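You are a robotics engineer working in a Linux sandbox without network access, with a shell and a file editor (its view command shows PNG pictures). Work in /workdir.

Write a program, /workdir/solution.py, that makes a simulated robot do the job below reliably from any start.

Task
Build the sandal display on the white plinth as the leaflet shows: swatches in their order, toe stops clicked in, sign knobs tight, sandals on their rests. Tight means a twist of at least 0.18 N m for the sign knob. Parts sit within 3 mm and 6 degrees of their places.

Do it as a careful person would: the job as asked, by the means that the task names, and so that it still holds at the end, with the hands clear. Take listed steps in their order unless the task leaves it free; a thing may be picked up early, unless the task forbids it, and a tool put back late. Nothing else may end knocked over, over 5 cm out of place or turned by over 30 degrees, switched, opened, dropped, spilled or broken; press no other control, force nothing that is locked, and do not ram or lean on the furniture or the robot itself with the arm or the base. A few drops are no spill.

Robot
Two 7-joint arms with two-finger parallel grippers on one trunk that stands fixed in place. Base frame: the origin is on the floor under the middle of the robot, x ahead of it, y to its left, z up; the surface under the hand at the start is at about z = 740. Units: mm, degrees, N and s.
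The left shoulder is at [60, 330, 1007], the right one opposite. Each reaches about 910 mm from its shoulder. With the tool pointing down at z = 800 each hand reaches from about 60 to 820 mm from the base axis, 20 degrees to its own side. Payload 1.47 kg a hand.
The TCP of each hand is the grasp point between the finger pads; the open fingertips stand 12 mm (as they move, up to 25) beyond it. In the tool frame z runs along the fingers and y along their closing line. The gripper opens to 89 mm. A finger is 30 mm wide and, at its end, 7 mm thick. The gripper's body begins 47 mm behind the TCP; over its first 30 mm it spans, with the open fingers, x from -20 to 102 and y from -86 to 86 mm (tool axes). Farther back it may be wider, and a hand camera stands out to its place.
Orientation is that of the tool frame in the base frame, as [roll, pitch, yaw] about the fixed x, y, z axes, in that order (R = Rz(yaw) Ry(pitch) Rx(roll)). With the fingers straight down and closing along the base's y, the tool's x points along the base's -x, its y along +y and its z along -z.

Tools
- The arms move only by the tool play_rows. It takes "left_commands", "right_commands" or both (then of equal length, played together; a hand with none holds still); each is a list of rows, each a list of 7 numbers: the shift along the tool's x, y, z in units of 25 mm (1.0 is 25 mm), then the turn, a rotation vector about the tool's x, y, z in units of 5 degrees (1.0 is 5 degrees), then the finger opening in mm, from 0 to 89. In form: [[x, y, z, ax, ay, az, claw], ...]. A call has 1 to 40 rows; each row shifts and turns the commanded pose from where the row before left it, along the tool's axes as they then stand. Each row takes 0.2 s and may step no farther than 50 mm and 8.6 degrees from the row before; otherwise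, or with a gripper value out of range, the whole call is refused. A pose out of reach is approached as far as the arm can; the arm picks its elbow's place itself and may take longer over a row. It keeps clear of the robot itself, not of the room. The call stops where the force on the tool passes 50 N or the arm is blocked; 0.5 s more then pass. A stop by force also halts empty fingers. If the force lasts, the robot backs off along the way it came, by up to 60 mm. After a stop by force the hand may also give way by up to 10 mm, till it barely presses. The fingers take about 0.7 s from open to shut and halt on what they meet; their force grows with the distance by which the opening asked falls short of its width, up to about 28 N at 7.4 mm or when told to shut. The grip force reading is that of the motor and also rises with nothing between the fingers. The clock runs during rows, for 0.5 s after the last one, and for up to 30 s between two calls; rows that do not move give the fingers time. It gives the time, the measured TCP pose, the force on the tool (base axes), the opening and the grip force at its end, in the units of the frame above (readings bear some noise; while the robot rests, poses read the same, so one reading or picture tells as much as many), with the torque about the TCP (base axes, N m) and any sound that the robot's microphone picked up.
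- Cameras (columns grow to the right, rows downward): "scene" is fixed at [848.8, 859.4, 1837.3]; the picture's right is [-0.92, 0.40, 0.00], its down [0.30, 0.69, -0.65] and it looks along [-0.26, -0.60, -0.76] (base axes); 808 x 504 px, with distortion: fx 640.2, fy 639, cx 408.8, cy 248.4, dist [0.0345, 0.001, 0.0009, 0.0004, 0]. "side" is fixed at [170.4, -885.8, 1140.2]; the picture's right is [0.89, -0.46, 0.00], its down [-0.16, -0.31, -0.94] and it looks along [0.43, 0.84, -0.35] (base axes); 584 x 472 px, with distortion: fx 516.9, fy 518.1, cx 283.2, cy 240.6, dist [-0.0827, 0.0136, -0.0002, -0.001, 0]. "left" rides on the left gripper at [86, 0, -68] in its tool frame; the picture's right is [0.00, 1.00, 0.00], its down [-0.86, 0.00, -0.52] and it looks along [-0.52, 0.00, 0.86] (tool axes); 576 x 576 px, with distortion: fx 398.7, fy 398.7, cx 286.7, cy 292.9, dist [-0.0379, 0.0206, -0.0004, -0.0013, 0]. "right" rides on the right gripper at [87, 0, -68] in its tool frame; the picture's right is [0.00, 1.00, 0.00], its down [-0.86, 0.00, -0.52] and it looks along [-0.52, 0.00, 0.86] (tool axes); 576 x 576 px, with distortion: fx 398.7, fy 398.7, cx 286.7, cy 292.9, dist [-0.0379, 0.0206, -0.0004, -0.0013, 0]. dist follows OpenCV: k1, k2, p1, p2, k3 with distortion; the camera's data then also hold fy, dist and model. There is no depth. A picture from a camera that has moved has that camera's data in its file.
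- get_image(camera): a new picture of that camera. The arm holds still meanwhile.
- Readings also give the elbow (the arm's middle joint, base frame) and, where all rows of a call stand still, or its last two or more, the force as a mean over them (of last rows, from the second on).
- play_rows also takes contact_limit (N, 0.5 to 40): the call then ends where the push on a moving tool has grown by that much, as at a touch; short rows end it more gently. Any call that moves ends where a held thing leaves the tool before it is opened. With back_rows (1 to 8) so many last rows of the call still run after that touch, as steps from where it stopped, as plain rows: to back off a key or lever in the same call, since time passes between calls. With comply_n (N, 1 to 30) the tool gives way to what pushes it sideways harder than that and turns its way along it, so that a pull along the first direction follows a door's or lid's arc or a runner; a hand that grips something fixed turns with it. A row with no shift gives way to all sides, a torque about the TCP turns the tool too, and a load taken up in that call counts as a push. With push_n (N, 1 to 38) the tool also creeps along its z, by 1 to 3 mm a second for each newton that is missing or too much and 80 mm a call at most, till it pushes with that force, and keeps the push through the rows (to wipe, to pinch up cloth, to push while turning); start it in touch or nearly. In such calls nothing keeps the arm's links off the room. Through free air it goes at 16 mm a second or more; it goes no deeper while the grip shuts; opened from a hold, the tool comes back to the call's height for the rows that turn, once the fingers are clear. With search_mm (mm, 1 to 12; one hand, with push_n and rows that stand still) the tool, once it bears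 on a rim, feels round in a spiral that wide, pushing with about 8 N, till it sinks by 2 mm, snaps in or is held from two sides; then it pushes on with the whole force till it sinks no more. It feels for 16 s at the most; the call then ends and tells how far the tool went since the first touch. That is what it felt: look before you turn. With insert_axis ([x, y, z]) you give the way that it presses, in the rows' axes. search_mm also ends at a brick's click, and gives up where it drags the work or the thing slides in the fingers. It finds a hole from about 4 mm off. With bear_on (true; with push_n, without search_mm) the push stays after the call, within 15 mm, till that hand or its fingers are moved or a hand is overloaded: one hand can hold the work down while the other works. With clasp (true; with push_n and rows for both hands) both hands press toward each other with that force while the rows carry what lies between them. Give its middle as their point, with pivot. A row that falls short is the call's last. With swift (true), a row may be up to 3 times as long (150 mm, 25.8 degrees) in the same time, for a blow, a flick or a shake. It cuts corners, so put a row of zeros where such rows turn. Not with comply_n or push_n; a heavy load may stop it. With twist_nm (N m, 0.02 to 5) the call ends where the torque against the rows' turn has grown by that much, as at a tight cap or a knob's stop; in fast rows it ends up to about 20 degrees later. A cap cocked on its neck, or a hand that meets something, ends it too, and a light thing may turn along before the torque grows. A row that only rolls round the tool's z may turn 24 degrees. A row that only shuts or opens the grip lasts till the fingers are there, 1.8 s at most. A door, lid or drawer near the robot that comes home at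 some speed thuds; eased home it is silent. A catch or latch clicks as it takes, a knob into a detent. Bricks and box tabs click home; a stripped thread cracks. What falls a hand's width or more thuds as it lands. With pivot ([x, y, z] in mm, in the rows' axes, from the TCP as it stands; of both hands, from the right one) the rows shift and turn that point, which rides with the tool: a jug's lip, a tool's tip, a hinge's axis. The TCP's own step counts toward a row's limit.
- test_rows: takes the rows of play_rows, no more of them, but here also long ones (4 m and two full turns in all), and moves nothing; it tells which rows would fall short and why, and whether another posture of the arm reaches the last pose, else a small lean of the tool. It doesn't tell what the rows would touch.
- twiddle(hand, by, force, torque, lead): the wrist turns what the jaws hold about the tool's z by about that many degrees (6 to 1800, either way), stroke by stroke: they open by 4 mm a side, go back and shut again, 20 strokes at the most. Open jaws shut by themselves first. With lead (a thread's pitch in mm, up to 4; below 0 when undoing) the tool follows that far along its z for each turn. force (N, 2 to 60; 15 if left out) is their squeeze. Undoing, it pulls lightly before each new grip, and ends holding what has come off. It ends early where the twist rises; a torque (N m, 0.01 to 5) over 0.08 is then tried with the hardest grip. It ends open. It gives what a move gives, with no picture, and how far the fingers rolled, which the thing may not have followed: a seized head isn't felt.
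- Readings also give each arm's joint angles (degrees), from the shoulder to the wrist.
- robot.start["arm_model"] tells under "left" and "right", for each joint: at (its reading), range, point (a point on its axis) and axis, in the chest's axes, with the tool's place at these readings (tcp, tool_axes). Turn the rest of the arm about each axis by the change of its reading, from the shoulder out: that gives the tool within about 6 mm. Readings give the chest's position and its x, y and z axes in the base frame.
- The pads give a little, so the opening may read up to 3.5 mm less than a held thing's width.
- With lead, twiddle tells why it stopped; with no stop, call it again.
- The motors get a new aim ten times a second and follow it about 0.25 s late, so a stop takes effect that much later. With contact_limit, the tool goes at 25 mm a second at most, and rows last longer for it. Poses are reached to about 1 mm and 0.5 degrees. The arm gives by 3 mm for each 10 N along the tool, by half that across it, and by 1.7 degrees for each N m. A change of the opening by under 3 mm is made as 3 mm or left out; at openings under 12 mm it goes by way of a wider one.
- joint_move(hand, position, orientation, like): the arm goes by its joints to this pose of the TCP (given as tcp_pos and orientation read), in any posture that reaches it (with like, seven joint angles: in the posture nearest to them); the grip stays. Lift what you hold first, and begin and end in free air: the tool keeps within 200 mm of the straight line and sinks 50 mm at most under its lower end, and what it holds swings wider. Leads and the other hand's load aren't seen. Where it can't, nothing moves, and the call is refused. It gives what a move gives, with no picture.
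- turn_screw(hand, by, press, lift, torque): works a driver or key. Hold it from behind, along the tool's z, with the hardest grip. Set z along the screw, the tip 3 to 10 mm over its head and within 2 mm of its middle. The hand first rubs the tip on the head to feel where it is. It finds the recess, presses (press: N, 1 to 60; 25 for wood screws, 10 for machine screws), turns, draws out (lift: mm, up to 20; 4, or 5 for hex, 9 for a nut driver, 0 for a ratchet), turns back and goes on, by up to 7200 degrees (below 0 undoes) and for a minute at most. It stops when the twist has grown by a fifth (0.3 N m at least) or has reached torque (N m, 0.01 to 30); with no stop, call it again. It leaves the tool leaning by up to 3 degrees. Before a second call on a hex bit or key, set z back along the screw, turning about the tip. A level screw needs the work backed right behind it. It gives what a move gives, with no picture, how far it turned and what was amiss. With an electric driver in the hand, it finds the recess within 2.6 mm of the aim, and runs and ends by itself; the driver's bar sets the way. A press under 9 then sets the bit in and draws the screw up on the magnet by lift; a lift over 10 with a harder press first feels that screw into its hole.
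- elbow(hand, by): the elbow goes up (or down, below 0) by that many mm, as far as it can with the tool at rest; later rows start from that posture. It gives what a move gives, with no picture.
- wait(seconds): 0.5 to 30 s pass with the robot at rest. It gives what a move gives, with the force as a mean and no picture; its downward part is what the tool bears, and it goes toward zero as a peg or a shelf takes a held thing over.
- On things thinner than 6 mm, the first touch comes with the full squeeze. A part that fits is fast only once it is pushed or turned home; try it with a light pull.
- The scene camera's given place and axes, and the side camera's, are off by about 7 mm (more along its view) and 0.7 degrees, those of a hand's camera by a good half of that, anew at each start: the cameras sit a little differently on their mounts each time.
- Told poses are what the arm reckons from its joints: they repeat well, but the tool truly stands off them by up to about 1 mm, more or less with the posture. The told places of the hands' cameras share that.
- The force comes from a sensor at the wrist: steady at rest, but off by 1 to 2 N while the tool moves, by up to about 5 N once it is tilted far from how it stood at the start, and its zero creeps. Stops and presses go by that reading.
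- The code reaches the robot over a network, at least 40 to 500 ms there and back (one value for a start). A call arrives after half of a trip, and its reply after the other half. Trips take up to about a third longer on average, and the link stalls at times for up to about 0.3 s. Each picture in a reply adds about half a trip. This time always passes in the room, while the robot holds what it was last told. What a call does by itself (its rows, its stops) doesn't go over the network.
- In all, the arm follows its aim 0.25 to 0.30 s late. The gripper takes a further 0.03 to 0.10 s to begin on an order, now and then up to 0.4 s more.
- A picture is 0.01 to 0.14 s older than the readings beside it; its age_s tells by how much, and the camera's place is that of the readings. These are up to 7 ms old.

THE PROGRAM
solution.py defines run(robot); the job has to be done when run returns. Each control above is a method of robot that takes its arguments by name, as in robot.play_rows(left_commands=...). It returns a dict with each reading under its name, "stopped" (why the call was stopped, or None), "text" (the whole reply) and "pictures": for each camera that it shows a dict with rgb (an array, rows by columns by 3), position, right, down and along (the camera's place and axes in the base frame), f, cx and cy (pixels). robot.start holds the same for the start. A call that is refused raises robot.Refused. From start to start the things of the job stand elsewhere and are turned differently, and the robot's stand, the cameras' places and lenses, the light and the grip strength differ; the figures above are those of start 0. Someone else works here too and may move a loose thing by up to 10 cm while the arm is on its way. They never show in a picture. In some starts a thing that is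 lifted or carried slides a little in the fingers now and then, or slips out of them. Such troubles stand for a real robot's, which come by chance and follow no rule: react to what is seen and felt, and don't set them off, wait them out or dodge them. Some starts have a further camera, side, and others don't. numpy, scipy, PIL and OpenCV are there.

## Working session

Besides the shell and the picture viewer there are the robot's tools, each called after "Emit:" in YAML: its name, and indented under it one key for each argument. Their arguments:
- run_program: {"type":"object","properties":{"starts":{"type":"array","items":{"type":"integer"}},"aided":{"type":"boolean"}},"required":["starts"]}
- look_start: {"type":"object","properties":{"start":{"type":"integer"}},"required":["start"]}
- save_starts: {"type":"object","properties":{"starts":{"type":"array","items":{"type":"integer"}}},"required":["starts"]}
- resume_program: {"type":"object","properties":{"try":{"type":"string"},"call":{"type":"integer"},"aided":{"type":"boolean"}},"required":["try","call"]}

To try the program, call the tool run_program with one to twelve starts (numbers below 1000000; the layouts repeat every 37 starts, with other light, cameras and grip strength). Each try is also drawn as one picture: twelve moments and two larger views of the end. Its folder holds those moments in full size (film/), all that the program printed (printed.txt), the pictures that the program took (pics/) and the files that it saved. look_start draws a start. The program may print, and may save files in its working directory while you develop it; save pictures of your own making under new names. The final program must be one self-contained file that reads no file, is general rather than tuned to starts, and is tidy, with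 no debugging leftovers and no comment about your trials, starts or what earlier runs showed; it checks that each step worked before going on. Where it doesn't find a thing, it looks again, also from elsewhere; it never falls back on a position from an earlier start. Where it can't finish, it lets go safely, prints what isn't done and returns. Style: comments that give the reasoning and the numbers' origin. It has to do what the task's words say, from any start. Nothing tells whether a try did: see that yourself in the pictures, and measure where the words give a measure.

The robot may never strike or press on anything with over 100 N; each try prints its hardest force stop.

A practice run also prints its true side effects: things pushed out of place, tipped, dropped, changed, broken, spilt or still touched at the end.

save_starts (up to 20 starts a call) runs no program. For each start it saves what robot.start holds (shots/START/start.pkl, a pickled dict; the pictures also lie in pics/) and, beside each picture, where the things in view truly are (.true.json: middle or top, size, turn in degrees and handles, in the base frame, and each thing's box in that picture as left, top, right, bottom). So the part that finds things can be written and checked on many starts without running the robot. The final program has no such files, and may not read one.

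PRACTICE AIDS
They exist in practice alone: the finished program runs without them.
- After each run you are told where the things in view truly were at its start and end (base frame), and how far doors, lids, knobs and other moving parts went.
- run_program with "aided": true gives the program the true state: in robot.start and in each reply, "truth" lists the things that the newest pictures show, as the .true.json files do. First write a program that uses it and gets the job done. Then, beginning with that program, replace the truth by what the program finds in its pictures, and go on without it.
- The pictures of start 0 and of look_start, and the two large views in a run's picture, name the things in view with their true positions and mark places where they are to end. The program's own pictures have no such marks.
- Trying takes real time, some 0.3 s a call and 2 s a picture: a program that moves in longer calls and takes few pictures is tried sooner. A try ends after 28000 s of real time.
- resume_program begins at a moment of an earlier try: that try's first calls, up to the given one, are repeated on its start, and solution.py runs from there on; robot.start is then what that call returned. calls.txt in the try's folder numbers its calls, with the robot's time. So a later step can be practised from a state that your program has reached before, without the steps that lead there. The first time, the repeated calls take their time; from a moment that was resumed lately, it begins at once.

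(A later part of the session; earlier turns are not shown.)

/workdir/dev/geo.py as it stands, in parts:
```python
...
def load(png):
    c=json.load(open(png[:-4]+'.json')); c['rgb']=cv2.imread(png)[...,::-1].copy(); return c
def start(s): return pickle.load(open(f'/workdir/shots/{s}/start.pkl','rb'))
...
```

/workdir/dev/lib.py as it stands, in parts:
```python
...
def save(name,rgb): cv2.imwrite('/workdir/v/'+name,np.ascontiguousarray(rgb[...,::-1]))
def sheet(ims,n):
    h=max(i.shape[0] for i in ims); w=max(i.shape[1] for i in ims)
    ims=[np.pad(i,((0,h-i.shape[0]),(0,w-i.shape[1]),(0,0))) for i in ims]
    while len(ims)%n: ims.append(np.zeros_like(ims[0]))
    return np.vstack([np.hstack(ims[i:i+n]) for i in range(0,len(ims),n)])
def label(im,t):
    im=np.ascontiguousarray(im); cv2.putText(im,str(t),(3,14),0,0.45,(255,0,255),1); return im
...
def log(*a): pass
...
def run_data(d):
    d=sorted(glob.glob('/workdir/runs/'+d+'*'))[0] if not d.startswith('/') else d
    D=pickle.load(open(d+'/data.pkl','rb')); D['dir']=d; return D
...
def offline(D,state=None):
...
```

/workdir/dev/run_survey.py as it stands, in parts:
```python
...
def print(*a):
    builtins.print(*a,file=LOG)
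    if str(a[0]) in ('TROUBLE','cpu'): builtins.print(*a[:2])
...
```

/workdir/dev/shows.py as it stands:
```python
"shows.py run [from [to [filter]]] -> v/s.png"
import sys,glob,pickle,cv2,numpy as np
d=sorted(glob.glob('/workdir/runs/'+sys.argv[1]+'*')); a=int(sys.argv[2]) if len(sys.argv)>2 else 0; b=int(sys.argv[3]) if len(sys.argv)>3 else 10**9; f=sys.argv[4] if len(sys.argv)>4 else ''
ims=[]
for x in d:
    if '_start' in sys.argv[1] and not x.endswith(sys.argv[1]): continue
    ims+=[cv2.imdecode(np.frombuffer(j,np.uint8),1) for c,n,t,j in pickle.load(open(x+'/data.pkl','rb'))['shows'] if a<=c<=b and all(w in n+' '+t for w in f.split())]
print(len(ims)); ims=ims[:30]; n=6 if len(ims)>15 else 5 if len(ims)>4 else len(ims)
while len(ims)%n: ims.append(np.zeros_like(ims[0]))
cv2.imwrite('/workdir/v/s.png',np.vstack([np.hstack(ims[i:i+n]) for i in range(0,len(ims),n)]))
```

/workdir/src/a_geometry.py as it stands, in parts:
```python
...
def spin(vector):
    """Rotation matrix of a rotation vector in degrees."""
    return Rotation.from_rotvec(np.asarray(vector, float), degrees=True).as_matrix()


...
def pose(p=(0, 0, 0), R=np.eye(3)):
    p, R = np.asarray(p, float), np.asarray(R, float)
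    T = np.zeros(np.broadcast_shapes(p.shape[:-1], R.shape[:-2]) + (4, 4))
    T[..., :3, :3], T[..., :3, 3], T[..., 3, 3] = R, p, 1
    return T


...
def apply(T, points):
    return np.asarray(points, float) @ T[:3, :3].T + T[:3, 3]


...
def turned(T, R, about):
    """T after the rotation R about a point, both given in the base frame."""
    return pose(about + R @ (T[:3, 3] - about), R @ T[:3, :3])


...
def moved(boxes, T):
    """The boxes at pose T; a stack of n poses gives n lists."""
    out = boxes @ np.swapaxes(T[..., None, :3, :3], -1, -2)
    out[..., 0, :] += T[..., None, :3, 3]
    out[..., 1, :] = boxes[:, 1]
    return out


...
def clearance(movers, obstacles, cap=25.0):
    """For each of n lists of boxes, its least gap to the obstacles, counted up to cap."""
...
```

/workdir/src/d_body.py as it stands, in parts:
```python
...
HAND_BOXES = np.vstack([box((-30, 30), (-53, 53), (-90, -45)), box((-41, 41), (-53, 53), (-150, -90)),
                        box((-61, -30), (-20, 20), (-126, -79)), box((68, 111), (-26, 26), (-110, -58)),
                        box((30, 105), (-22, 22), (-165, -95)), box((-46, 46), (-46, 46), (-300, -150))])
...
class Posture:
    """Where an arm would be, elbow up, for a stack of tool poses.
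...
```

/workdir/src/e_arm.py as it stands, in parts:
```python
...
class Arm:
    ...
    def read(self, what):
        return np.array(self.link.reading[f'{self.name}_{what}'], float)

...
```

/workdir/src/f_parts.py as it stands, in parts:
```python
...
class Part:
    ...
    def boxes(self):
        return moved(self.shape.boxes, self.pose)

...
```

View /workdir/v/a.png

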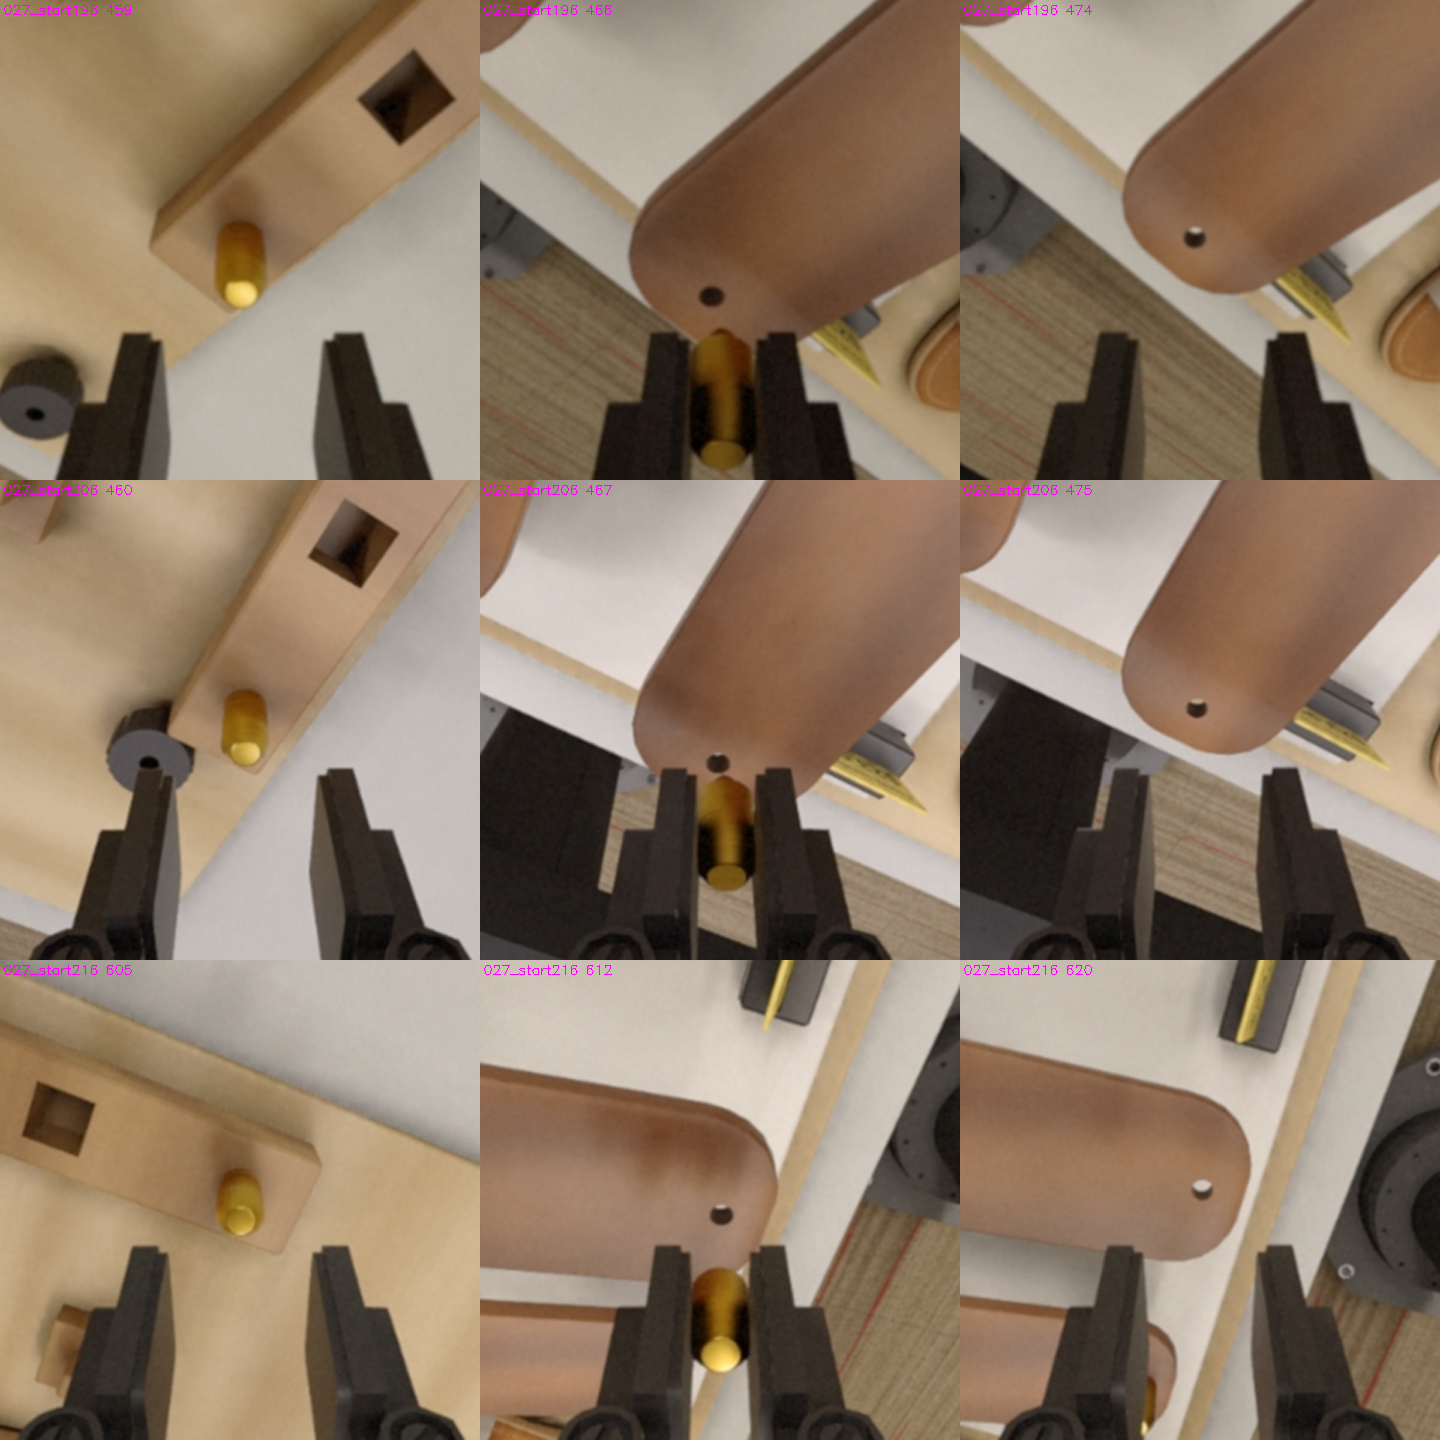

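```bash
cd /workdir; for s in 191 196 199 200 215; do echo "=== $s"; awk '/===== 12/{f=1} /===== 14/{f=0} f' runs/027_start$s/log.txt | cut -c1-170 | grep -v "search\|test_rows\|hardest" | head -60 | grep -v "gripped\|in hand\|askew\|=====\|confirm.*rest\|touch"; done
```

```text
=== 191
 484  773 miss left toe stop 376.4 4.4 
 487  777 plan left toe stop left 4.1 grip 12.7 [ 0.   0.  32.4] 0 open 28.7 headings 75 78 way True
 490  781 confirm left toe stop 0.63 153.69 [ 0.8 -0.3 -0.1] [-0.9  0.5  0.1]
 502  797   seated -0.8 [-0.4 -0.9 -0.9] [0.1 0.  0. ]
 505  800 confirm left toe stop 0.3 155.79 [ 0.1  0.6 -0.2] [-0.2  0.  -0.1]
 511  806 examine left toe stop [('left toe stop', 0.46, 4)]
 511  806 doubles [ 50. -23.]
 511  806 located left toe stop (array([-129.5,   47.5,   58.5]), 4.4, 5.1, '')
 511  806 miss left toe stop 2.3 0.5 
 534  844     > play_rows  ['heard: snap']
 534  844   press [24.4 26.6] [array([ 0.5, -1. , -8.8]), array([-0.3,  1.2,  1.7])] 1 0.0
 543  858 miss right toe stop 379.6 4.3 
 546  863 plan right toe stop right 4.3 grip 12.7 [ 0.   0.  32.4] 0 open 28.7 headings 30 28 way True
 549  866 confirm right toe stop 0.64 157.15 [-0.1 -0.6  0.1] [-0.   0.3 -0. ]
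 563  885   seated -0.1 [-0.4 -0.3 -0.1] [-0.1  0.2  0.7]
 566  888 confirm right toe stop 0.29 154.7 [ 0.2  0.9 -0.3] [-0.6  0.1 -0.3]
 572  894 examine right toe stop [('right toe stop', 0.41, 6)]
 572  894 doubles [ 57. -16.]
 572  894 located right toe stop (array([-130.3,  -51.4,   88. ]), 5.7, -0.5, '')
 572  894 miss right toe stop 3.6 1.5 
 573  894 plan right toe stop right 0.1 grip 12.7 [ 0.   0.  36.4] 0 open 28.7 headings 86 88 way True
 576  898 confirm right toe stop 0.44 111.11 [-0.1  0.3 -0.2] [-0.3  0.2 -0.1]
 584  908   seated -0.1 [-0.5  0.3 -0.2] [0.8 0.4 0.4]
 587  911 confirm right toe stop 0.27 151.1 [-0.4  0.2 -0.1] [-0.  -0.1 -0.1]
 593  917 examine right toe stop [('right toe stop', 0.54, 5)]
 593  917 doubles [ 63. -20.]
 593  917 located right toe stop (array([-130.3,  -51.5,   88.3]), 4.4, -8.4, '')
 593  917 miss right toe stop 3.2 1.8 
 594  917 plan right toe stop right 0.2 grip 12.7 [ 0.   0.  36.4] 0 open 28.7 headings 18 14 way True
 597  920 confirm right toe stop 0.38 150.81 [ 0.2 -0.  -0.1] [-0.   0.1  0. ]
 609  935   seated 0.4 [-0.6 -0.2  0.4] [0.6 0.4 0.4]
 612  937 confirm right toe stop 0.25 151.3 [ 0.3  0.3 -0.1] [-0.3  0.1 -0.1]
 618  944 examine right toe stop [('right toe stop', 0.46, 5)]
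 618  944 doubles [ 48. -35.]
 618  944 located right toe stop (array([-130.5,  -51.6,   87.7]), 5.9, -33.6, '')
 618  944 miss right toe stop 3.6 3.9 
 619  944 plan right toe stop right 0.3 grip 12.7 [ 0.   0.  36.4] 0 open 28.7 headings 96 103 way True
 622  948 confirm right toe stop 0.45 111.44 [ 0.2  0.1 -0.1] [-0.1 -0.1  0. ]
=== 196
 379  664 miss left toe stop 376.5 4.6 
 383  671 plan left toe stop left 4.1 grip 12.7 [ 0.   0.  32.4] 0 open 28.7 headings 75 78 way True
 386  675 confirm left toe stop 0.56 148.07 [-0.4  0.   0. ] [-0.2 -0.1 -0.1]
 398  693   seated 0.3 [-0.2  0.1  0.3] [-2.   0.3  0.4]
 401  696 confirm left toe stop 0.12 147.59 [-0.9  0.5 -0.1] [-0.   0.  -0.2]
 407  702 examine left toe stop [('left toe stop', 0.54, 4)]
 407  702 doubles [68. -2.]
 407  702 located left toe stop (array([-130.7,   48.1,   58.8]), 4.3, -15.5, '')
 407  702 miss left toe stop 4.0 1.7 
 408  702 plan left toe stop left 0.1 grip 12.7 [ 0.   0.  36.4] 0 open 28.7 headings 16 18 way True
 411  707 confirm left toe stop 0.56 108.7 [-0.2 -0.3  0.1] [ 0.3 -0.1  0.1]
 422  721   seated -0.6 [-0.8  0.5 -0.7] [-0.5  0.2 -0.1]
 425  724 confirm left toe stop 0.43 144.33 [ 0.5  0.6 -0.3] [-0.6  0.5 -0.2]
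 425  724 miss left toe stop 0.9 0.8 
 445  764     > play_rows  ['heard: snap']
 445  764   press [17.7 18.4] [array([ 0.5,  1. , -6.1]), array([ 0.2, -0.5,  0.9])] 1 0.0
 455  781 miss right toe stop 378.8 4.2 
 456  781 plan right toe stop right 0.1 grip 12.7 [ 0.   0.  32.4] 0 open 28.7 headings 45 42 way True
 459  786 confirm right toe stop 0.48 160.03 [ 0.8 -0.2 -0.3] [-0.3  0.5  0.1]
 471  804   seated 0.1 [-0.4  0.6  0.1] [-1.3 -0.5  1. ]
 472  806     > play_rows  ['heard: thud']
 473  807     > play_rows  ['heard: thud, thud, thud']
 474  807 confirm right toe stop 0.0 160.95 [-0.  0. -0.] [-0. -0. -0.]
 480  814 examine right toe stop [('right toe stop', 0.03, 4)]
 483  818 examine right toe stop [('right toe stop', 0.03, 3)]
 568  938 TROUBLE the right toe stop was not found
 656 1072 TROUBLE the right toe stop was not found
 662 1082 plinth 0.81 [-0.3 -1.1 -0. ] 0.36
 750 1210 TROUBLE the right toe stop was not found
 838 1344 TROUBLE the right toe stop was not found
 844 1355 plinth 0.76 [-0.7 -0.5 -0. ] 0.36
 937 1489 TROUBLE the right toe stop was not found
 937 1489 Traceback (most recent call last):
  File "solution.py", line 2635, in run
    work()
    ~~~~^^
  File "solution.py", line 2365, in set_stop
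    self.bring(part, loose)
    ~~~~~~~~~~^^^^^^^^^^^^^
  File "solution.py", line 2253, in bring
    self.locate(part)
    ~~~~~~~~~~~^^^^^^
  File "solution.py", line 1869, in locate
    raise Trouble(f'the {part.name} was not found')
=== 199
 367  527 miss left toe stop 375.8 3.9 
 368  527 plan left toe stop left 0.4 grip 12.7 [ 0.   0.  32.4] 0 open 28.7 headings 30 32 way True
 371  532 confirm left toe stop 0.62 151.83 [-0.1 -0.5  0.1] [-0.1  0.4 -0. ]
 380  546   seated -0.4 [-0.2  0.1 -0.5] [ 0.3 -0.3  0. ]
 383  549 confirm left toe stop 0.32 152.1 [ 0.5  0.6 -0.4] [-0.5  0.6 -0.2]
 389  555 examine left toe stop [('left toe stop', 0.45, 5)]
 389  555 doubles [ 43. -37.]
 389  555 located left toe stop (array([-128.8,   48.7,   58. ]), 5.6, -25.3, '')
 389  555 miss left toe stop 2.9 3.4 
 390  555 plan left toe stop left 0.1 grip 12.7 [ 0.   0.  36.4] 0 open 28.7 headings 95 94 way True
 393  559 confirm left toe stop 0.37 148.82 [ 0.1  0.3 -0.1] [-0.2  0.  -0.1]
 393  559 TROUBLE the left toe stop is not where it was
 399  565 examine left toe stop [('left toe stop', 0.52, 4)]
 399  565 doubles [ 58. -19.]
 399  565 located left toe stop (array([-128.5,   48.8,   58.6]), 3.7, 92.4, '')
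 399  565 miss left toe stop 2.3 3.2 
 417  596     > play_rows  ['heard: snap']
 417  596   press [24.1 25.3] [array([ 0.3, -0.8, -9.2]), array([-0.8,  1.4,  2. ])] 1 0.0
 426  610 miss right toe stop 380.1 3.7 
 430  616 plan right toe stop right 4.4 grip 12.7 [ 0.   0.  32.4] 0 open 28.7 headings -30 -33 way True
 433  619 confirm right toe stop 0.44 153.32 [ 1.2 -0.7 -0.5] [ 0.  -0.4 -0.1]
 445  637   seated -0.7 [-0.5  0.2 -0.7] [-1.3  0.7  0.4]
 448  640 confirm right toe stop 0.28 153.94 [-0.  -0.6 -0.1] [ 0.4 -0.2  0. ]
 454  646 examine right toe stop [('right toe stop', 0.66, 4)]
 454  646 doubles [83.  7.]
 454  646 located right toe stop (array([-130.3,  -50.9,   87.2]), 3.6, -31.3, '')
 454  646 miss right toe stop 4.1 1.0 
 455  646 plan right toe stop right 0.1 grip 12.7 [ 0.   0.  36.4] 0 open 28.7 headings 41 41 way True
 458  650 confirm right toe stop 0.61 104.52 [ 0.2  0.3 -0.2] [-0.4  0.1 -0.1]
 467  661   seated 0.1 [-0.9 -0.1 -0. ] [-0.1  0.6 -0.6]
 470  663 confirm right toe stop 0.43 146.82 [-0.2  1.4 -0.5] [-1.   0.3 -0.5]
 470  663 miss right toe stop 1.6 1.0 
 493  704     > play_rows  ['heard: snap']
 493  704   press [27.7 30.2] [array([ 0.6, -0.4, -7.2]), array([0.3, 0.7, 0.9])] 1 0.0
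=== 200
 368  557 miss left toe stop 375.4 4.6 
 371  561 plan left toe stop left 5.0 grip 12.7 [ 0.   0.  32.4] 0 open 28.7 headings 90 93 way True
 374  565 confirm left toe stop 0.58 149.4 [-0.6 -0.  -0.1] [-0.5 -0.1 -0.1]
 385  580   seated -0.3 [-1.   0.5 -0.4] [ 0.5  0.5 -0.8]
 388  583 confirm left toe stop 0.24 150.12 [-0.6  0.2 -0.1] [-0.  -0.1 -0.1]
 394  590 examine left toe stop [('left toe stop', 0.48, 4)]
 394  590 doubles [ 51. -17.]
 394  590 located left toe stop (array([-129.7,   50. ,   58.3]), 5.0, 1.2, '')
 394  590 miss left toe stop 2.5 0.7 
 414  628     > play_rows  ['heard: snap']
 414  628   press [18.2 19.1] [array([ 0.6,  1.1, -6.8]), array([-0.1, -1.1,  0.7])] 1 0.0
 423  644 miss right toe stop 379.8 4.4 
 424  644 plan right toe stop right 0.1 grip 12.7 [ 0.   0.  32.4] 0 open 28.7 headings 45 42 way True
 427  649 confirm right toe stop 0.53 158.86 [ 1.4  0.1 -0.4] [0.  0.2 0.1]
 439  666   seated -0.7 [-0.4 -0.1 -0.7] [ 0.5 -0.8 -0.1]
 442  668 confirm right toe stop 0.27 157.92 [ 0.2  1.3 -0.5] [-0.7  0.4 -0.4]
 448  675 examine right toe stop [('right toe stop', 0.47, 6)]
 448  675 doubles [ 60. -29.]
 448  675 located right toe stop (array([-130.4,  -50.7,   87.7]), 5.9, -7.0, '')
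 448  675 miss right toe stop 2.9 1.7 
 449  675 plan right toe stop right 0.2 grip 12.7 [ 0.   0.  32.4] 0 open 28.7 headings 4 -2 way True
 452  679 confirm right toe stop 0.43 157.59 [ 0.6 -0.2 -0.3] [-0.   0.7  0. ]
 464  694   seated -0.2 [ 0.1 -0.1 -0.2] [-0.1 -0.8 -0.5]
 467  697 confirm right toe stop 0.38 155.9 [ 0.9  0.2 -0.4] [-0.4  0.9 -0.1]
 467  697 miss right toe stop 1.1 1.0 
 487  728     > play_rows  ['heard: snap']
 487  728   press [17.7 19.5] [array([ 0.9,  0.1, -7.8]), array([-0.2, -1.4,  1.6])] 1 0.0
=== 215
 366  630 miss left toe stop 377.5 4.8 
 369  634 plan left toe stop left 4.1 grip 12.7 [ 0.   0.  32.4] 0 open 28.7 headings 75 77 way True
 372  638 confirm left toe stop 0.68 145.09 [-0.5  0.  -0.1] [-0.8  0.1 -0.1]
 380  649     > play_rows stopped in row 9 (left hand): the held thing left the tool; the commanded pose is now the measured one []
 380  649 TROUBLE the left arm did not get there: stopped in row 9 (left hand): the held thing left the tool; the commanded pose is now the measured one
 398  673 examine left toe stop [('left toe stop', 0.69, 90), ('left toe stop', 0.67, 90)]
 398  673 doubles [126.  32.]
 398  673 located left toe stop (array([-82.4, 291.5,  -8.7]), 89.8, -123.8, '')
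 398  673 miss left toe stop 258.0 91.9 
 399  673 plan left toe stop left 37.9 grip 12.7 [24.  0. 25.] 45 open 28.7 headings -149 140 way True
 404  682 confirm left toe stop 0.66 205.84 [ 0.1  0.2 -0.1] [-0.  0.  0.]
 420  712   seated -1.0 [-0.4  0.4 -1. ] [-2.7  1.1  1.6]
 423  714 confirm left toe stop 0.42 171.72 [ 0.  -0.3  0. ] [-0.1  0.  -0.1]
 423  714 miss left toe stop 0.3 0.1 
 431  726     > elbow  ['left hand out of reach, approached as far as the arm can: row 1']
 452  760     > play_rows  ['heard: snap']
 452  760   press [28.  28.4] [array([ 0.4, -0.3, -8.5]), array([-0.6,  1.3,  2.1])] 1 0.0
 462  776 miss right toe stop 378.2 4.6 
 466  782 plan right toe stop right 4.4 grip 12.7 [ 0.   0.  32.4] 0 open 28.7 headings -30 -33 way True
 469  786 confirm right toe stop 0.53 145.06 [ 0.2 -0.2 -0.1] [0.1 0.2 0. ]
 480  802   seated -0.2 [ 0.3 -0.  -0.2] [0.1 0.2 1.3]
 483  805 confirm right toe stop 0.25 145.95 [-0.2 -0.6 -0. ] [ 0.3 -0.2  0.2]
 489  811 examine right toe stop [('right toe stop', 0.52, 5)]
 489  811 doubles [ 61. -13.]
 489  811 located right toe stop (array([-130.4,  -53. ,   87.7]), 5.5, -2.4, '')
 489  811 miss right toe stop 3.0 1.0 
 490  811 plan right toe stop right 0.2 grip 12.7 [ 0.   0.  36.4] 0 open 28.7 headings 24 27 way True
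 493  815 confirm right toe stop 0.41 140.8 [ 0.4  0.2 -0.2] [-0.2  0.5 -0.1]
 507  832   seated -0.1 [-0.6 -0.3 -0.2] [0.4 0.3 1.5]
 510  834 confirm right toe stop 0.35 140.4 [ 0.3  0.8 -0.3] [-0.6  0.4 -0.2]
 516  841 examine right toe stop [('right toe stop', 0.46, 5)]
 516  841 doubles [ 55. -20.]
 516  841 located right toe stop (array([-130.8,  -53.1,   88.1]), 4.8, -18.7, '')
 516  841 miss right toe stop 2.3 1.6 
 522  847   click poses the left arm finds no free way
 530  852   click poses the left arm finds no free way
 535  862     > elbow  ['left hand out of reach, approached as far as the arm can: row 1']
 550  890     > play_rows  ['heard: snap']
 550  890   press [25.4 26.9] [array([ 0.9, -0.3, -7.9]), array([-0.2,  0.4,  1.3])] 1 0.0
```

```bash
cd /workdir; python dev/shows.py 027 0 100000 "toe stop"; cat > /tmp/p2.py <<'EOF'
exec(open('/workdir/dev/lib.py').read())
import re
ims=[]
for s in (191,196,199,200,202,206,215,216):
    D=run_data('027_start%d'%s); L=open(D['dir']+'/log.txt').read().split('\n'); on=False
    for l in L:
        if 'seated' in l: on=True
        elif on and 'confirm' in l:
            on=False
            if 'toe stop' in l:
                c=int(l.split()[0]); j=[x for x in D['shows'] if x[0]==c and 'stop' in x[1]][0]
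                ims.append(label(cv2.imdecode(np.frombuffer(j[3],np.uint8),1)[...,::-1].copy(),'                        %d'%s))
save('a.png',sheet(ims,6))
EOF
python /tmp/p2.py
```

```text
126
```

View /workdir/v/a.png

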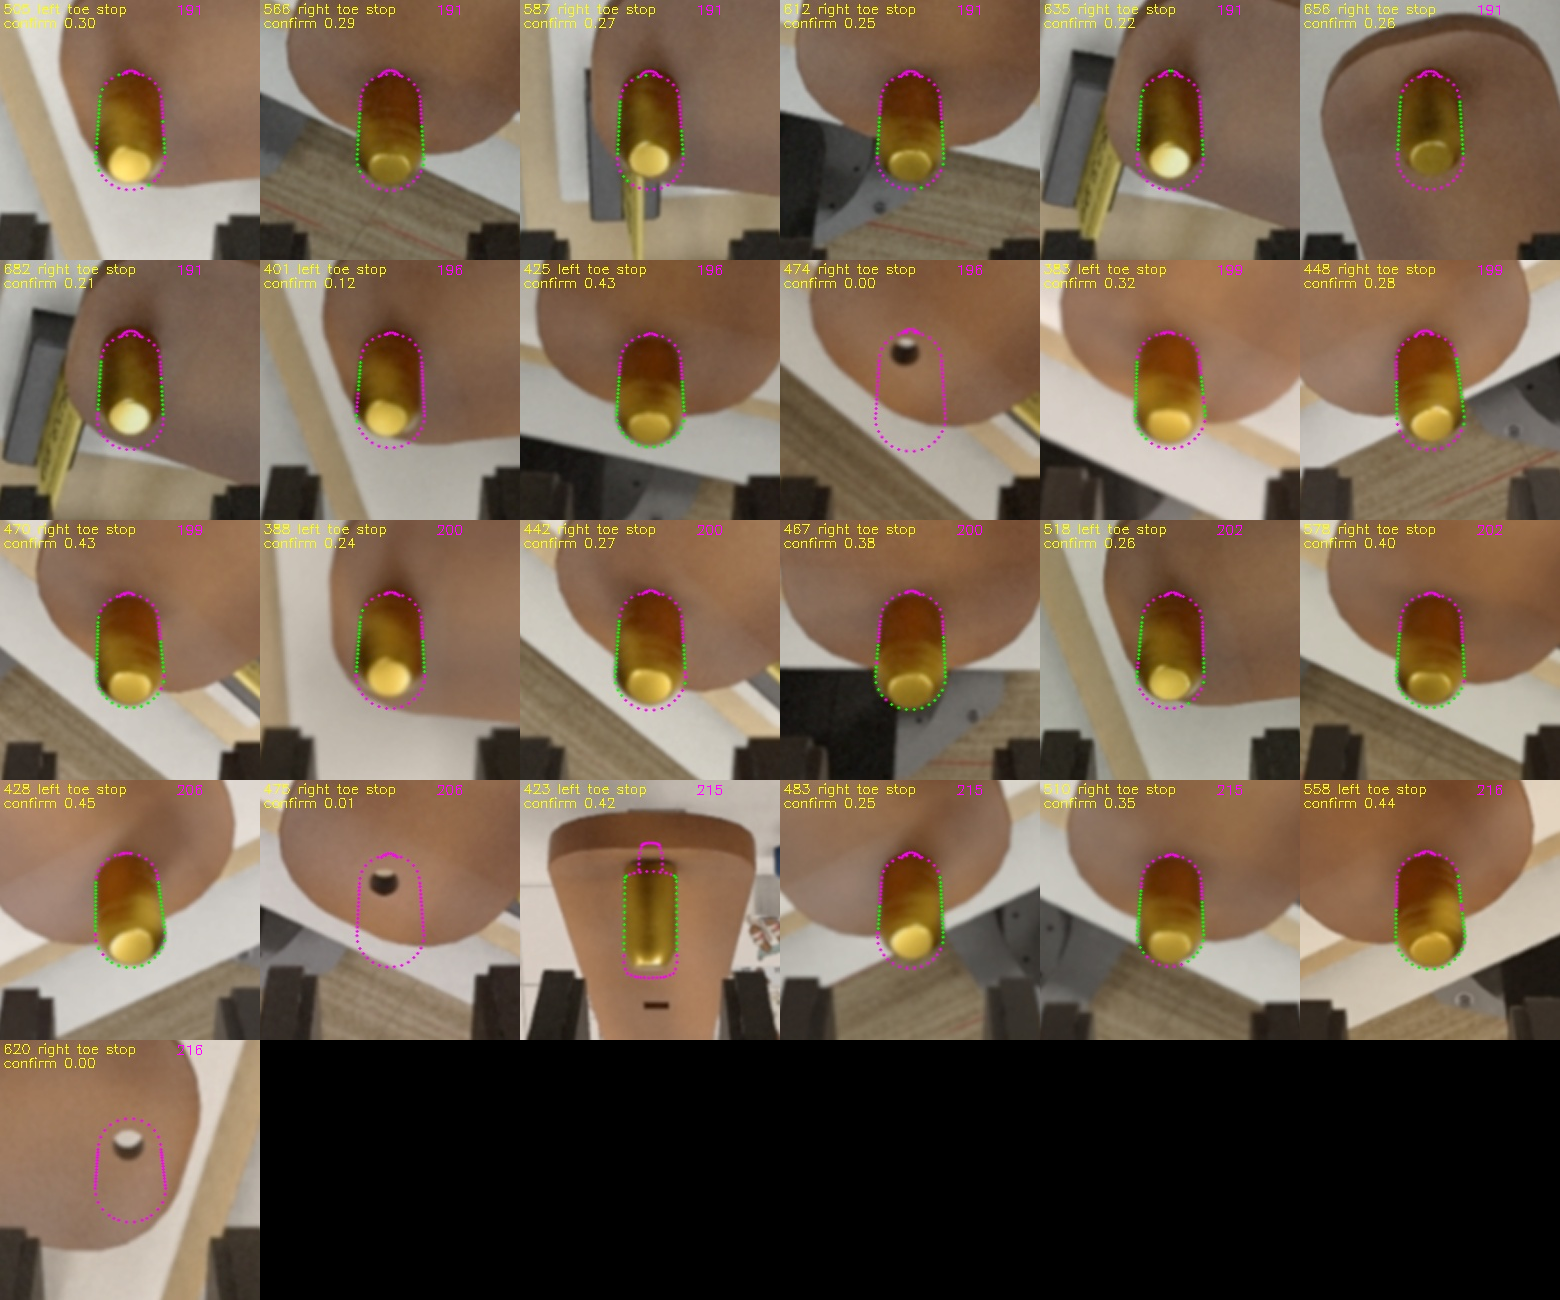

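```bash
cd /workdir; grep -n "hardest" runs/027_start202/log.txt | head -1; n=$(grep -n "hardest" runs/027_start202/log.txt | head -1 | cut -d: -f1); sed -n "$((n-22)),$((n+14))p" runs/027_start202/log.txt | cut -c1-260; echo ...; grep -v hardest runs/027_start202/log.txt | grep "TROUBLE\|plinth\|=====" | cut -c1-200 | tail -32; echo; echo == 215; awk '/===== 15/{f=1} f' runs/027_start215/log.txt | cut -c1-220 | head -40; echo == 220;  awk '/===== 2/{f=1} f' runs/027_start220/log.txt | cut -c1-220 | head -30
```

```text
25:  98  199     > play_rows  ['the right forearm leant on something, up to 31 N', 'hardest press of base, trunk or arm so far: 31 N']
  73  123 spot right sandal 0.79 (array([ -29.5, -220.2,   13.4]), 1.2, -0.2, '{err [ 0.8  0.2 -0.5] tilt 1/0 yaw -0/-180}')
  73  123 spot sign 0.78 (array([158.1, 305.2,  12.1]), 0.4, 0.0, '{err [-0.4  0.9 -0.9] tilt 0/0 yaw 0/-90}')
  73  123 spot left sandal 0.76 (array([-29.9, 219.4,  12.6]), 0.4, 0.4, '{err [ 0.1 -0.6 -1.2] tilt 0/0 yaw 0/-180}')
  73  123 spot blue swatch 0.87 (array([ 282.6, -303.7,  -12.2]), 0.2, 4.0, '{err [ 0.3  0.1 -0.4] tilt 0/0 yaw 4/138}')
  73  123 spot green swatch 0.85 (array([ 131.4, -260. ,   -3.1]), 0.7, 43.5, '{err [ 0.1  0.7 -0.1] tilt 1/0 yaw 44/-45}')
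  73  123 spot red swatch 0.84 (array([ 197.4, -453.8,  -11.9]), 0.8, -7.3, '{err [ 0.2 -0.  -0. ] tilt 1/0 yaw -7/-26}')
  73  123 spot yellow swatch 0.72 (array([ 158.2, -189.9,   -3.3]), 0.5, 7.4, '{err [-0.1  0.9 -0.3] tilt 1/0 yaw 7/90}')
  73  123 spot black swatch 0.74 (array([ -71.6, -429.2,   -3.2]), 0.6, 2.2, '{err [ 0.2  0.5 -0. ] tilt 1/0 yaw 2/39}')
  73  123 spot left sign knob 0.7 (array([  -2.3, -451.2,  -14.4]), 10.3, -1.8, '')
  73  123 spot ticket holder 0.7 (array([-150.2, -452.1,   -5.7]), 14.7, 148.5, '{err [-0.4 -0.5 -0.5] tilt 15/15 yaw 149/-123}')
  73  123 spot right sign knob 0.65 (array([-184.1,  252.4,  -16.2]), 1.7, -37.1, '')
  77  160 leaflet [238.3  94.5 -19.6] -1.76 0.65
  80  165 order [0 1 2 3 4] 0.99
  80  165 ===== 1 swatch 1 of 5
  90  183 examine blue swatch [('blue swatch', 0.91, 1), ('blue swatch', 0.9, 1)]
  90  183 doubles [260. 222.]
  90  183 located blue swatch (array([ 282.7, -303.9,  -12.5]), 1.3, 8.1, '{err [ 0.5 -0.1 -0.7] tilt 1/0 yaw 8/138}')
  90  183 miss blue swatch 481.7 1.2 {err [ 0.5 -0.1 -0.7] tilt 1/0 yaw 8/138}
  91  183 plan blue swatch right 7.8 grip 26 [-9.6  0.  34.4] 38 open 42.0 headings 18 14 way True
  95  196     > play_rows  ['the right forearm leant on something, up to 13 N']
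  96  196 confirm blue swatch 0.82 193.16 [-0.   0.3  0.3] [-0.2 -0.2  0. ]
  97  198     > play_rows  ['the right forearm leant on something, up to 30 N']
  98  199     > play_rows  ['the right forearm leant on something, up to 31 N', 'hardest press of base, trunk or arm so far: 31 N']
  99  201     > play_rows  ['the right forearm leant on something, up to 42 N', 'hardest press of base, trunk or arm so far: 42 N']
 100  202     > play_rows stopped in row 3 (right hand): the arm was blocked (forearm on something outside); the commanded pose is now the measured one ['the right forearm leant on something, up to 55 N', 'hardest press of base, trunk or arm so far: 52 N']
 101  204     > play_rows  ['the right forearm leant on something, up to 10 N', 'hardest press of base, trunk or arm so far: 52 N']
 101  204 TROUBLE the fingers met something at the blue swatch
 103  206     > play_rows  ['hardest press of base, trunk or arm so far: 52 N']
 106  210     > play_rows  ['hardest press of base, trunk or arm so far: 52 N']
 107  212     > elbow  ['hardest press of base, trunk or arm so far: 52 N']
 108  215     > play_rows  ['hardest press of base, trunk or arm so far: 52 N']
 109  215 examine blue swatch [('blue swatch', 0.9, 1), ('blue swatch', 0.89, 1)]
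 109  215 doubles [262. 224.]
 109  215 located blue swatch (array([ 282.9, -303.8,  -12.4]), 1.1, 4.3, '{err [ 0.6  0.  -0.6] tilt 1/0 yaw 4/138}')
 109  215 miss blue swatch 481.7 1.0 {err [ 0.6  0.  -0.6] tilt 1/0 yaw 4/138}
 110  215 plan blue swatch right 7.8 grip 26 [-9.6  0.  34.4] 38 open 42.0 headings 11 14 way True
 112  224     > play_rows  ['hardest press of base, trunk or arm so far: 52 N']
...
   0    0 ===== 0 finding the plinth and the parts, and reading the leaflet
  80  165 ===== 1 swatch 1 of 5
 101  204 TROUBLE the fingers met something at the blue swatch
 176  362 TROUBLE the blue swatch does not go into its place
 194  386 plinth 0.78 [  6.3 -10.1  -0. ] 0.61
 198  393 TROUBLE the blue swatch is not where it was
 225  436 ===== 2 swatch 2 of 5
 259  486 ===== 3 swatch 3 of 5
 287  532 ===== 4 swatch 4 of 5
 317  583 ===== 5 swatch 5 of 5
 340  620 ===== 6 ticket holder
 387  695 ===== 7 ticket
 413  734 ===== 8 left post
 430  763 ===== 9 right post
 450  796 ===== 10 left shoe rest
 473  835 ===== 11 right shoe rest
 496  870 ===== 12 left toe stop
 559  980 ===== 13 right toe stop
 608 1062 ===== 14 left sign pole
 637 1107 ===== 15 right sign pole
 701 1202 ===== 16 sign
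 710 1219 TROUBLE no grip brings the sign to its place
 710 1219 TROUBLE no grip brings the sign to its place
 717 1234 plinth 0.77 [ 0.4 -0.3 -0. ] 0.04
 717 1234 TROUBLE no grip brings the sign to its place
 717 1234 TROUBLE no grip brings the sign to its place
 723 1245 plinth 0.78 [ 0.4 -0.7 -0. ] 0.04
 723 1245 TROUBLE no grip brings the sign to its place
    self.bring(self.sign, self.on_plinth(self.sign, POLE_X, 0, SIGN_Z, ROD_TOP - SIGN_Z, wobbly=True))

== 215
 589  932 ===== 15 right sign pole
 589  932 miss right sign pole 299.2 0.0 {err [1.  0.3 0.3] tilt 0/0 yaw 0/90}
 592  936 plan right sign pole right 7.8 grip 12 [-12.7   0.  132. ] 30 open 28.0 headings 3 -13 way True
 595  942 confirm right sign pole 0.55 188.57 [ 0.1 -0.   0. ] [-0.  -0.  -0.5]
 599  948 gripped right sign pole 12.0 12 {err [1.1 0.4 0.3] tilt 0/0 yaw -1/90}
 603  952 TROUBLE the right sign pole has slipped out
 615  970 search right sign pole [(0.5, array([ 184., -138.,   -8.])), (0.36, array([ 150., -200.,  -10.])), (0.32, array([ 158., -185.,   -9.])), (0.21, array([ 125., -249.,  -10.]))]
 623  989 examine right sign pole [('right sign pole', 0.63, 90)]
 623  989 doubles [209.  75.]
 623  989 located right sign pole (array([ 183.7, -138.1,  -10. ]), 89.8, 151.7, '{err [ 1.6 -0.8 -0.1] tilt 90/90 yaw 152/5}')
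 623  989 miss right sign pole 122.9 94.4 {err [ 1.6 -0.8 -0.1] tilt 90/90 yaw 152/5}
 623  989 TROUBLE no grip brings the right sign pole to its place
 630 1000 plinth 0.79 [-0.  -1.9 -0. ] 0.51
 630 1000 miss right sign pole 122.9 94.4 {err [ 2.8 -1.  -0.1] tilt 90/90 yaw 152/5}
 630 1000 TROUBLE no grip brings the right sign pole to its place
 630 1000 miss right sign pole 122.9 94.4 {err [ 2.8 -1.  -0.1] tilt 90/90 yaw 152/5}
 630 1000 TROUBLE no grip brings the right sign pole to its place
 636 1010 plinth 0.82 [ 0.1  0.1 -0. ] 0.03
 636 1010 miss right sign pole 122.9 94.4 {err [ 2.8 -1.  -0.1] tilt 90/90 yaw 152/5}
 636 1010 TROUBLE no grip brings the right sign pole to its place
 636 1010 Traceback (most recent call last):
  File "solution.py", line 2635, in run
    work()
    ~~~~^^
  File "solution.py", line 2473, in set_pole
    self.bring(self.poles[side], self.on_plinth(self.poles[side], POLE_X, side * POLE_Y, 0, 27, wobbly=True))
    ~~~~~~~~~~^^^^^^^^^^^^^^^^^^^^^^^^^^^^^^^^^^^^^^^^^^^^^^^^^^^^^^^^^^^^^^^^^^^^^^^^^^^^^^^^^^^^^^^^^^^^^^^
  File "solution.py", line 2256, in bring
    errand = self.next_errand(part, place, regripped)
  File "solution.py", line 2097, in next_errand
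    raise Trouble(f'no grip brings the {part.name} to its place')
<run_path>.Trouble: no grip brings the right sign pole to its place

== 220
 129  232 ===== 2 swatch 2 of 5
 139  249 examine red swatch [('red swatch', 0.81, 2), ('red swatch', 0.79, 2)]
 139  249 doubles [204. 172.]
 139  249 located red swatch (array([ 112.1, -404.4,   -3.3]), 2.2, 1.2, '{err [-0.  -1.3  0.3] tilt 2/0 yaw 1/22}')
 139  249 miss red swatch 536.1 2.3 {err [-0.  -1.3  0.3] tilt 2/0 yaw 1/22}
 139  249 plan red swatch right 26.2 grip 26 [-13.7   0.   36.2] 5 open 42.0 headings 161 155 way False
 139  249 TROUBLE no grip brings the red swatch to its place
 139  249 miss red swatch 536.1 2.3 {err [-0.  -1.3  0.3] tilt 2/0 yaw 1/22}
 139  249 plan red swatch right 26.2 grip 26 [-13.7   0.   36.2] 5 open 42.0 headings 161 155 way False
 139  249 TROUBLE no grip brings the red swatch to its place
 146  278 plinth 0.79 [ 0.2 -0.8  0. ] -0.02
 146  278 miss red swatch 536.1 2.3 {err [-0.  -1.3  0.3] tilt 2/0 yaw 1/22}
 146  278 plan red swatch right 25.7 grip 26 [-13.7   0.   36.2] 5 open 42.0 headings 161 155 way False
 146  278 TROUBLE no grip brings the red swatch to its place
 146  278 miss red swatch 536.1 2.3 {err [-0.  -1.3  0.3] tilt 2/0 yaw 1/22}
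 146  278 plan red swatch right 25.7 grip 26 [-13.7   0.   36.2] 5 open 42.0 headings 161 155 way False
 146  278 TROUBLE no grip brings the red swatch to its place
 152  305 plinth 0.85 [-0.1 -0.8  0. ] -0.02
 152  305 miss red swatch 536.1 2.3 {err [-0.  -1.3  0.3] tilt 2/0 yaw 1/22}
 152  305 plan red swatch right 25.7 grip 26 [-13.7   0.   36.2] 5 open 42.0 headings 161 155 way False
 152  305 TROUBLE no grip brings the red swatch to its place
 152  305 Traceback (most recent call last):
  File "solution.py", line 2635, in run
    work()
    ~~~~^^
  File "solution.py", line 2337, in set_swatch
    self.bring(part, self.on_plinth(part, *WELLS[k], -SEAT_DEPTH, SEAT_DEPTH))
    ~~~~~~~~~~^^^^^^^^^^^^^^^^^^^^^^^^^^^^^^^^^^^^^^^^^^^^^^^^^^^^^^^^^^^^^^^^
  File "solution.py", line 2256, in bring
    errand = self.next_errand(part, place, regripped)
```

```bash
cd /workdir; ls runs/027_start202 | head -20; sed -n 90,103p runs/027_start202/calls.txt | cut -c1-300; python - <<'EOF'
import pickle
s=pickle.load(open('/workdir/shots/17/start.pkl','rb'))
import json; print(json.dumps(s['arm_model']['right']))
print(s['text'][:1500])
EOF
```

```text
calls.txt
data.pkl
film
film.png
log.txt
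pics
printed.txt
solution.py
90 183.1 s get_image
91 187.7 s test_rows
92 188.0 s test_rows
93 191.9 s play_rows
94 193.3 s elbow
95 196.3 s play_rows
96 196.6 s get_image
97 198.0 s play_rows
98 199.3 s play_rows
99 200.6 s play_rows
100 201.9 s play_rows
101 203.6 s play_rows
102 203.9 s test_rows
103 206.0 s play_rows
{"at": [90.79, -39.36, -60.77, 123.86, -34.23, 80.0, -136.53], "range": [[-175.0, 175.0], [-116.0, 118.0], [-175.0, 175.0], [-3.0, 181.0], [-175.0, 175.0], [-95.0, 178.0], [-175.0, 175.0]], "point": [[60.0, -330.0, 0.0], [60.0, -330.0, 0.0], [62.5, -515.8, 226.5], [108.1, -495.4, 242.8], [391.2, -287.6, 246.5], [391.2, -287.6, 246.5], [446.4, -235.4, 149.5]], "axis": [[0.0, 0.0, 1.0], [-0.9999, -0.0137, 0.0], [0.0087, -0.6342, 0.7731], [-0.4975, 0.6679, 0.5535], [0.7155, 0.6767, -0.1735], [-0.6873, 0.7264, -0.0006], [0.0005, -0.0004, -1.0]], "slides": [false, false, false, false, false, false, false], "tcp": [446.5, -235.4, -0.3], "tool_axes": [[-1.0, 0.001, -0.0005], [0.001, 1.0, -0.0004], [0.0005, -0.0004, -1.0]]}
t: 0.0
left_tcp_pos: [435.3, 157.8, 1024.1]
left_orientation: [-179.9, 0.0, 179.9]
left_contact_force: [0.0, 0.0, 0.0]
left_ft_torque: [0.0, 0.0, 0.0]
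left_gripper_width: 88.7
left_finger_force: 0.1
left_joint angles: [39.7, -13.1, -13.7, 120.9, -3.1, 71.8, -152.8]
left_elbow: [54.8, 350.1, 1303.9]
right_tcp_pos: [446.6, -235.2, 1006.8]
right_orientation: [180.0, 0.0, 180.0]
right_contact_force: [0.0, 0.0, 0.0]
right_ft_torque: [0.0, 0.0, 0.0]
right_gripper_width: 88.7
right_finger_force: 0.0
right_joint angles: [90.8, -39.4, -60.8, 123.9, -34.2, 80.0, -136.5]
right_elbow: [108.0, -495.1, 1250.1]
chest position: [0.1, -0.0, 1007.0]
chest axes: [[1.0, 0.0004, 0.0], [-0.0004, 1.0, 0.0], [0.0, 0.0, 1.0]]
```

```bash
cd /workdir; cat > solution.py <<'EOF'
import pickle
def run(robot):
    out={'start':{k:v for k,v in robot.start.items() if k!='pictures'}}
    print({k:v for k,v in robot.start.items() if k.startswith('right')})
    for c in ('scene','side'):
        try: robot.get_image(camera=c)
        except Exception as e: print(e)
    pickle.dump(out,open('o.pkl','wb'))
EOF
```

```text
(no output)
```

Emit:
resume_program:
  try: "027_start202"
  call: 95

```text
start 202: the program ran to its end; ended at 197 s after 2 calls; force stops 0; side effects: display pole long is still touched; picture: runs/028_start202/film.png
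truly, at the start (base frame, mm): yellow leather swatch middle [753.0, -245.0, 761.0], turned 90.0 degrees; black leather swatch middle [523.0, -484.0, 761.0], turned 39.0 degrees; green leather swatch middle [726.0, -315.0, 761.0], turned -45.0 degrees; red leather swatch middle [792.0, -508.0, 752.0], turned -26.0 degrees; blue leather swatch middle [877.0, -358.0, 752.0], turned 138.0 degrees; ticket holder middle [445.0, -506.0, 759.0], turned -123.0 degrees; display ticket middle [453.0, 352.0, 773.0], turned -90.0 degrees; short post middle [615.0, 355.0, 787.0], turned 90.0 degrees; shoe rest middle [564.0, 270.0, 781.0], turned -180.0 degrees; sign pole middle [670.0, 355.0, 853.0], turned 90.0 degrees; chalk two-strap sandal middle [565.0, 166.0, 774.0], turned -180.0 degrees; long post middle [615.0, -465.0, 802.0], turned 90.0 degrees; shoe rest middle [564.0, -380.0, 781.0], turned -180.0 degrees; sign pole middle [670.0, -465.0, 853.0], turned 90.0 degrees; chalk two-strap sandal middle [565.0, -275.0, 774.0], turned -180.0 degrees; display sign middle [753.0, 250.0, 777.0], turned -90.0 degrees
truly, at the end (base frame, mm): yellow leather swatch middle [753.0, -245.0, 761.0], turned 90.0 degrees; black leather swatch middle [523.0, -484.0, 761.0], turned 39.0 degrees; green leather swatch middle [726.0, -315.0, 761.0], turned -45.0 degrees; red leather swatch middle [792.0, -508.0, 752.0], turned -26.0 degrees; blue leather swatch middle [877.0, -358.0, 752.0], turned 138.0 degrees; ticket holder middle [445.0, -506.0, 759.0], turned -123.0 degrees; display ticket middle [453.0, 352.0, 773.0], turned -90.0 degrees; short post middle [615.0, 355.0, 787.0], turned 90.0 degrees; shoe rest middle [564.0, 270.0, 781.0], turned -180.0 degrees; sign pole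 middle [670.0, 355.0, 853.0], turned 90.0 degrees; chalk two-strap sandal middle [565.0, 166.0, 774.0], turned -180.0 degrees; long post middle [615.0, -465.0, 802.0], turned 90.0 degrees; shoe rest middle [564.0, -380.0, 781.0], turned -180.0 degrees; sign pole middle [675.0, -470.0, 854.0], turned 90.0 degrees; chalk two-strap sandal middle [565.0, -275.0, 774.0], turned -180.0 degrees; display sign middle [753.0, 250.0, 777.0], turned -90.0 degrees
{'right_tcp_pos': [844.0, -360.6, 817.6], 'right_orientation': [179.8, -37.3, 8.5], 'right_contact_force': [-0.9, -0.4, 0.0], 'right_mean force': [-0.7, -0.21, 0.14], 'right_ft_torque': [0.06, -0.1, 0.02], 'right_gripper_width': 41.6, 'right_finger_force': 0.0, 'right_joint angles': [153.8, -60.3, -148.3, 74.2, -41.5, 17.8, 10.0], 'right_elbow': [320.2, -427.0, 1113.1], "right joints allow a turn about the tool's z of": [200.0, -200.0]}
```

```bash
cd /workdir; ls runs/028_start202/pics | tail -8; cat > /tmp/fk.py <<'EOF'
exec(open('/workdir/dev/lib.py').read())
def fk(model,q,chest=(0,0,1007.)):
    pts=np.array(model['point'],float); ax=np.array(model['axis'],float); T=np.eye(4); P=[];A=[]
    for k in range(7):
        p=apply(T,pts[k]); a=T[:3,:3]@ax[k]; P.append(p+chest); A.append(a)
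        T=turned(T,spin(a*(q[k]-model['at'][k])),p)
    return np.array(P),np.array(A),apply(T,model['tcp'])+chest
EOF
cat > /tmp/p3.py <<'EOF'
exec(open('/tmp/fk.py').read())
D=run_data('027_start202'); b=offline(D,1); m=D['start']['arm_model']['right']
P,A,t=fk(m,[153.8, -60.3, -148.3, 74.2, -41.5, 17.8, 10.0]); print(P,A,t)
T=pose((844.0, -360.6, 817.6),Rotation.from_euler('xyz',[179.8, -37.3, 8.5],degrees=True).as_matrix())
p=Posture(b.right.shoulder,T[None]); print(p.elbow,p.wrist,p.hinge,p.bend,p.stretch)
pb=b.poles[-1].boxes(); print(clearance(p.boxes()[None],pb,200), [clearance(moved(HAND_BOXES[k:k+1],T)[None],pb,200) for k in range(6)])
top=apply(b.poles[-1].pose,(0,0,205)); print(top, 'in wrist frame', (top-P[4])@np.array([A[4],A[5],np.cross(A[4],A[5])]).T)
ims=[cv2.imread(f)[...,::-1] for f in sorted(glob.glob('/workdir/runs/028_start202/pics/*.png'))[-2:]]
save('a.png',sheet([cv2.resize(i,None,fx=1.5,fy=1.5) for i in ims],1))
EOF
python /tmp/p3.py
```

```text
119_scene.json
119_scene.png
120_side.json
120_side.png
[[  60.   -330.   1007.  ]
 [  60.   -330.   1007.  ]
 [ 288.4  -442.34 1152.14]
 [ 320.45 -427.26 1113.4 ]
 [ 639.47 -403.64  968.49]
 [ 639.47 -403.64  968.49]
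 [ 754.58 -373.48  936.51]] [[ 0.    0.    1.  ]
 [-0.44 -0.9   0.  ]
 [ 0.78 -0.38  0.5 ]
 [ 0.14  0.88  0.46]
 [ 0.8   0.17 -0.58]
 [-0.28  0.95 -0.11]
 [ 0.6   0.09 -0.8 ]] [ 844.3  -360.57  817.25]
[[ 327.32 -344.87 1137.46]] [[ 636.25 -361.97  971.3 ]] [[0.16 0.96 0.22]] [16.1] [578.11]
[16.83] [array([102.15]), array([60.97]), array([59.9]), array([171.54]), array([108.3]), array([32.27])]
[ 669.99 -464.35  954.94] in wrist frame [ 21.88 -65.01  -9.78]
```

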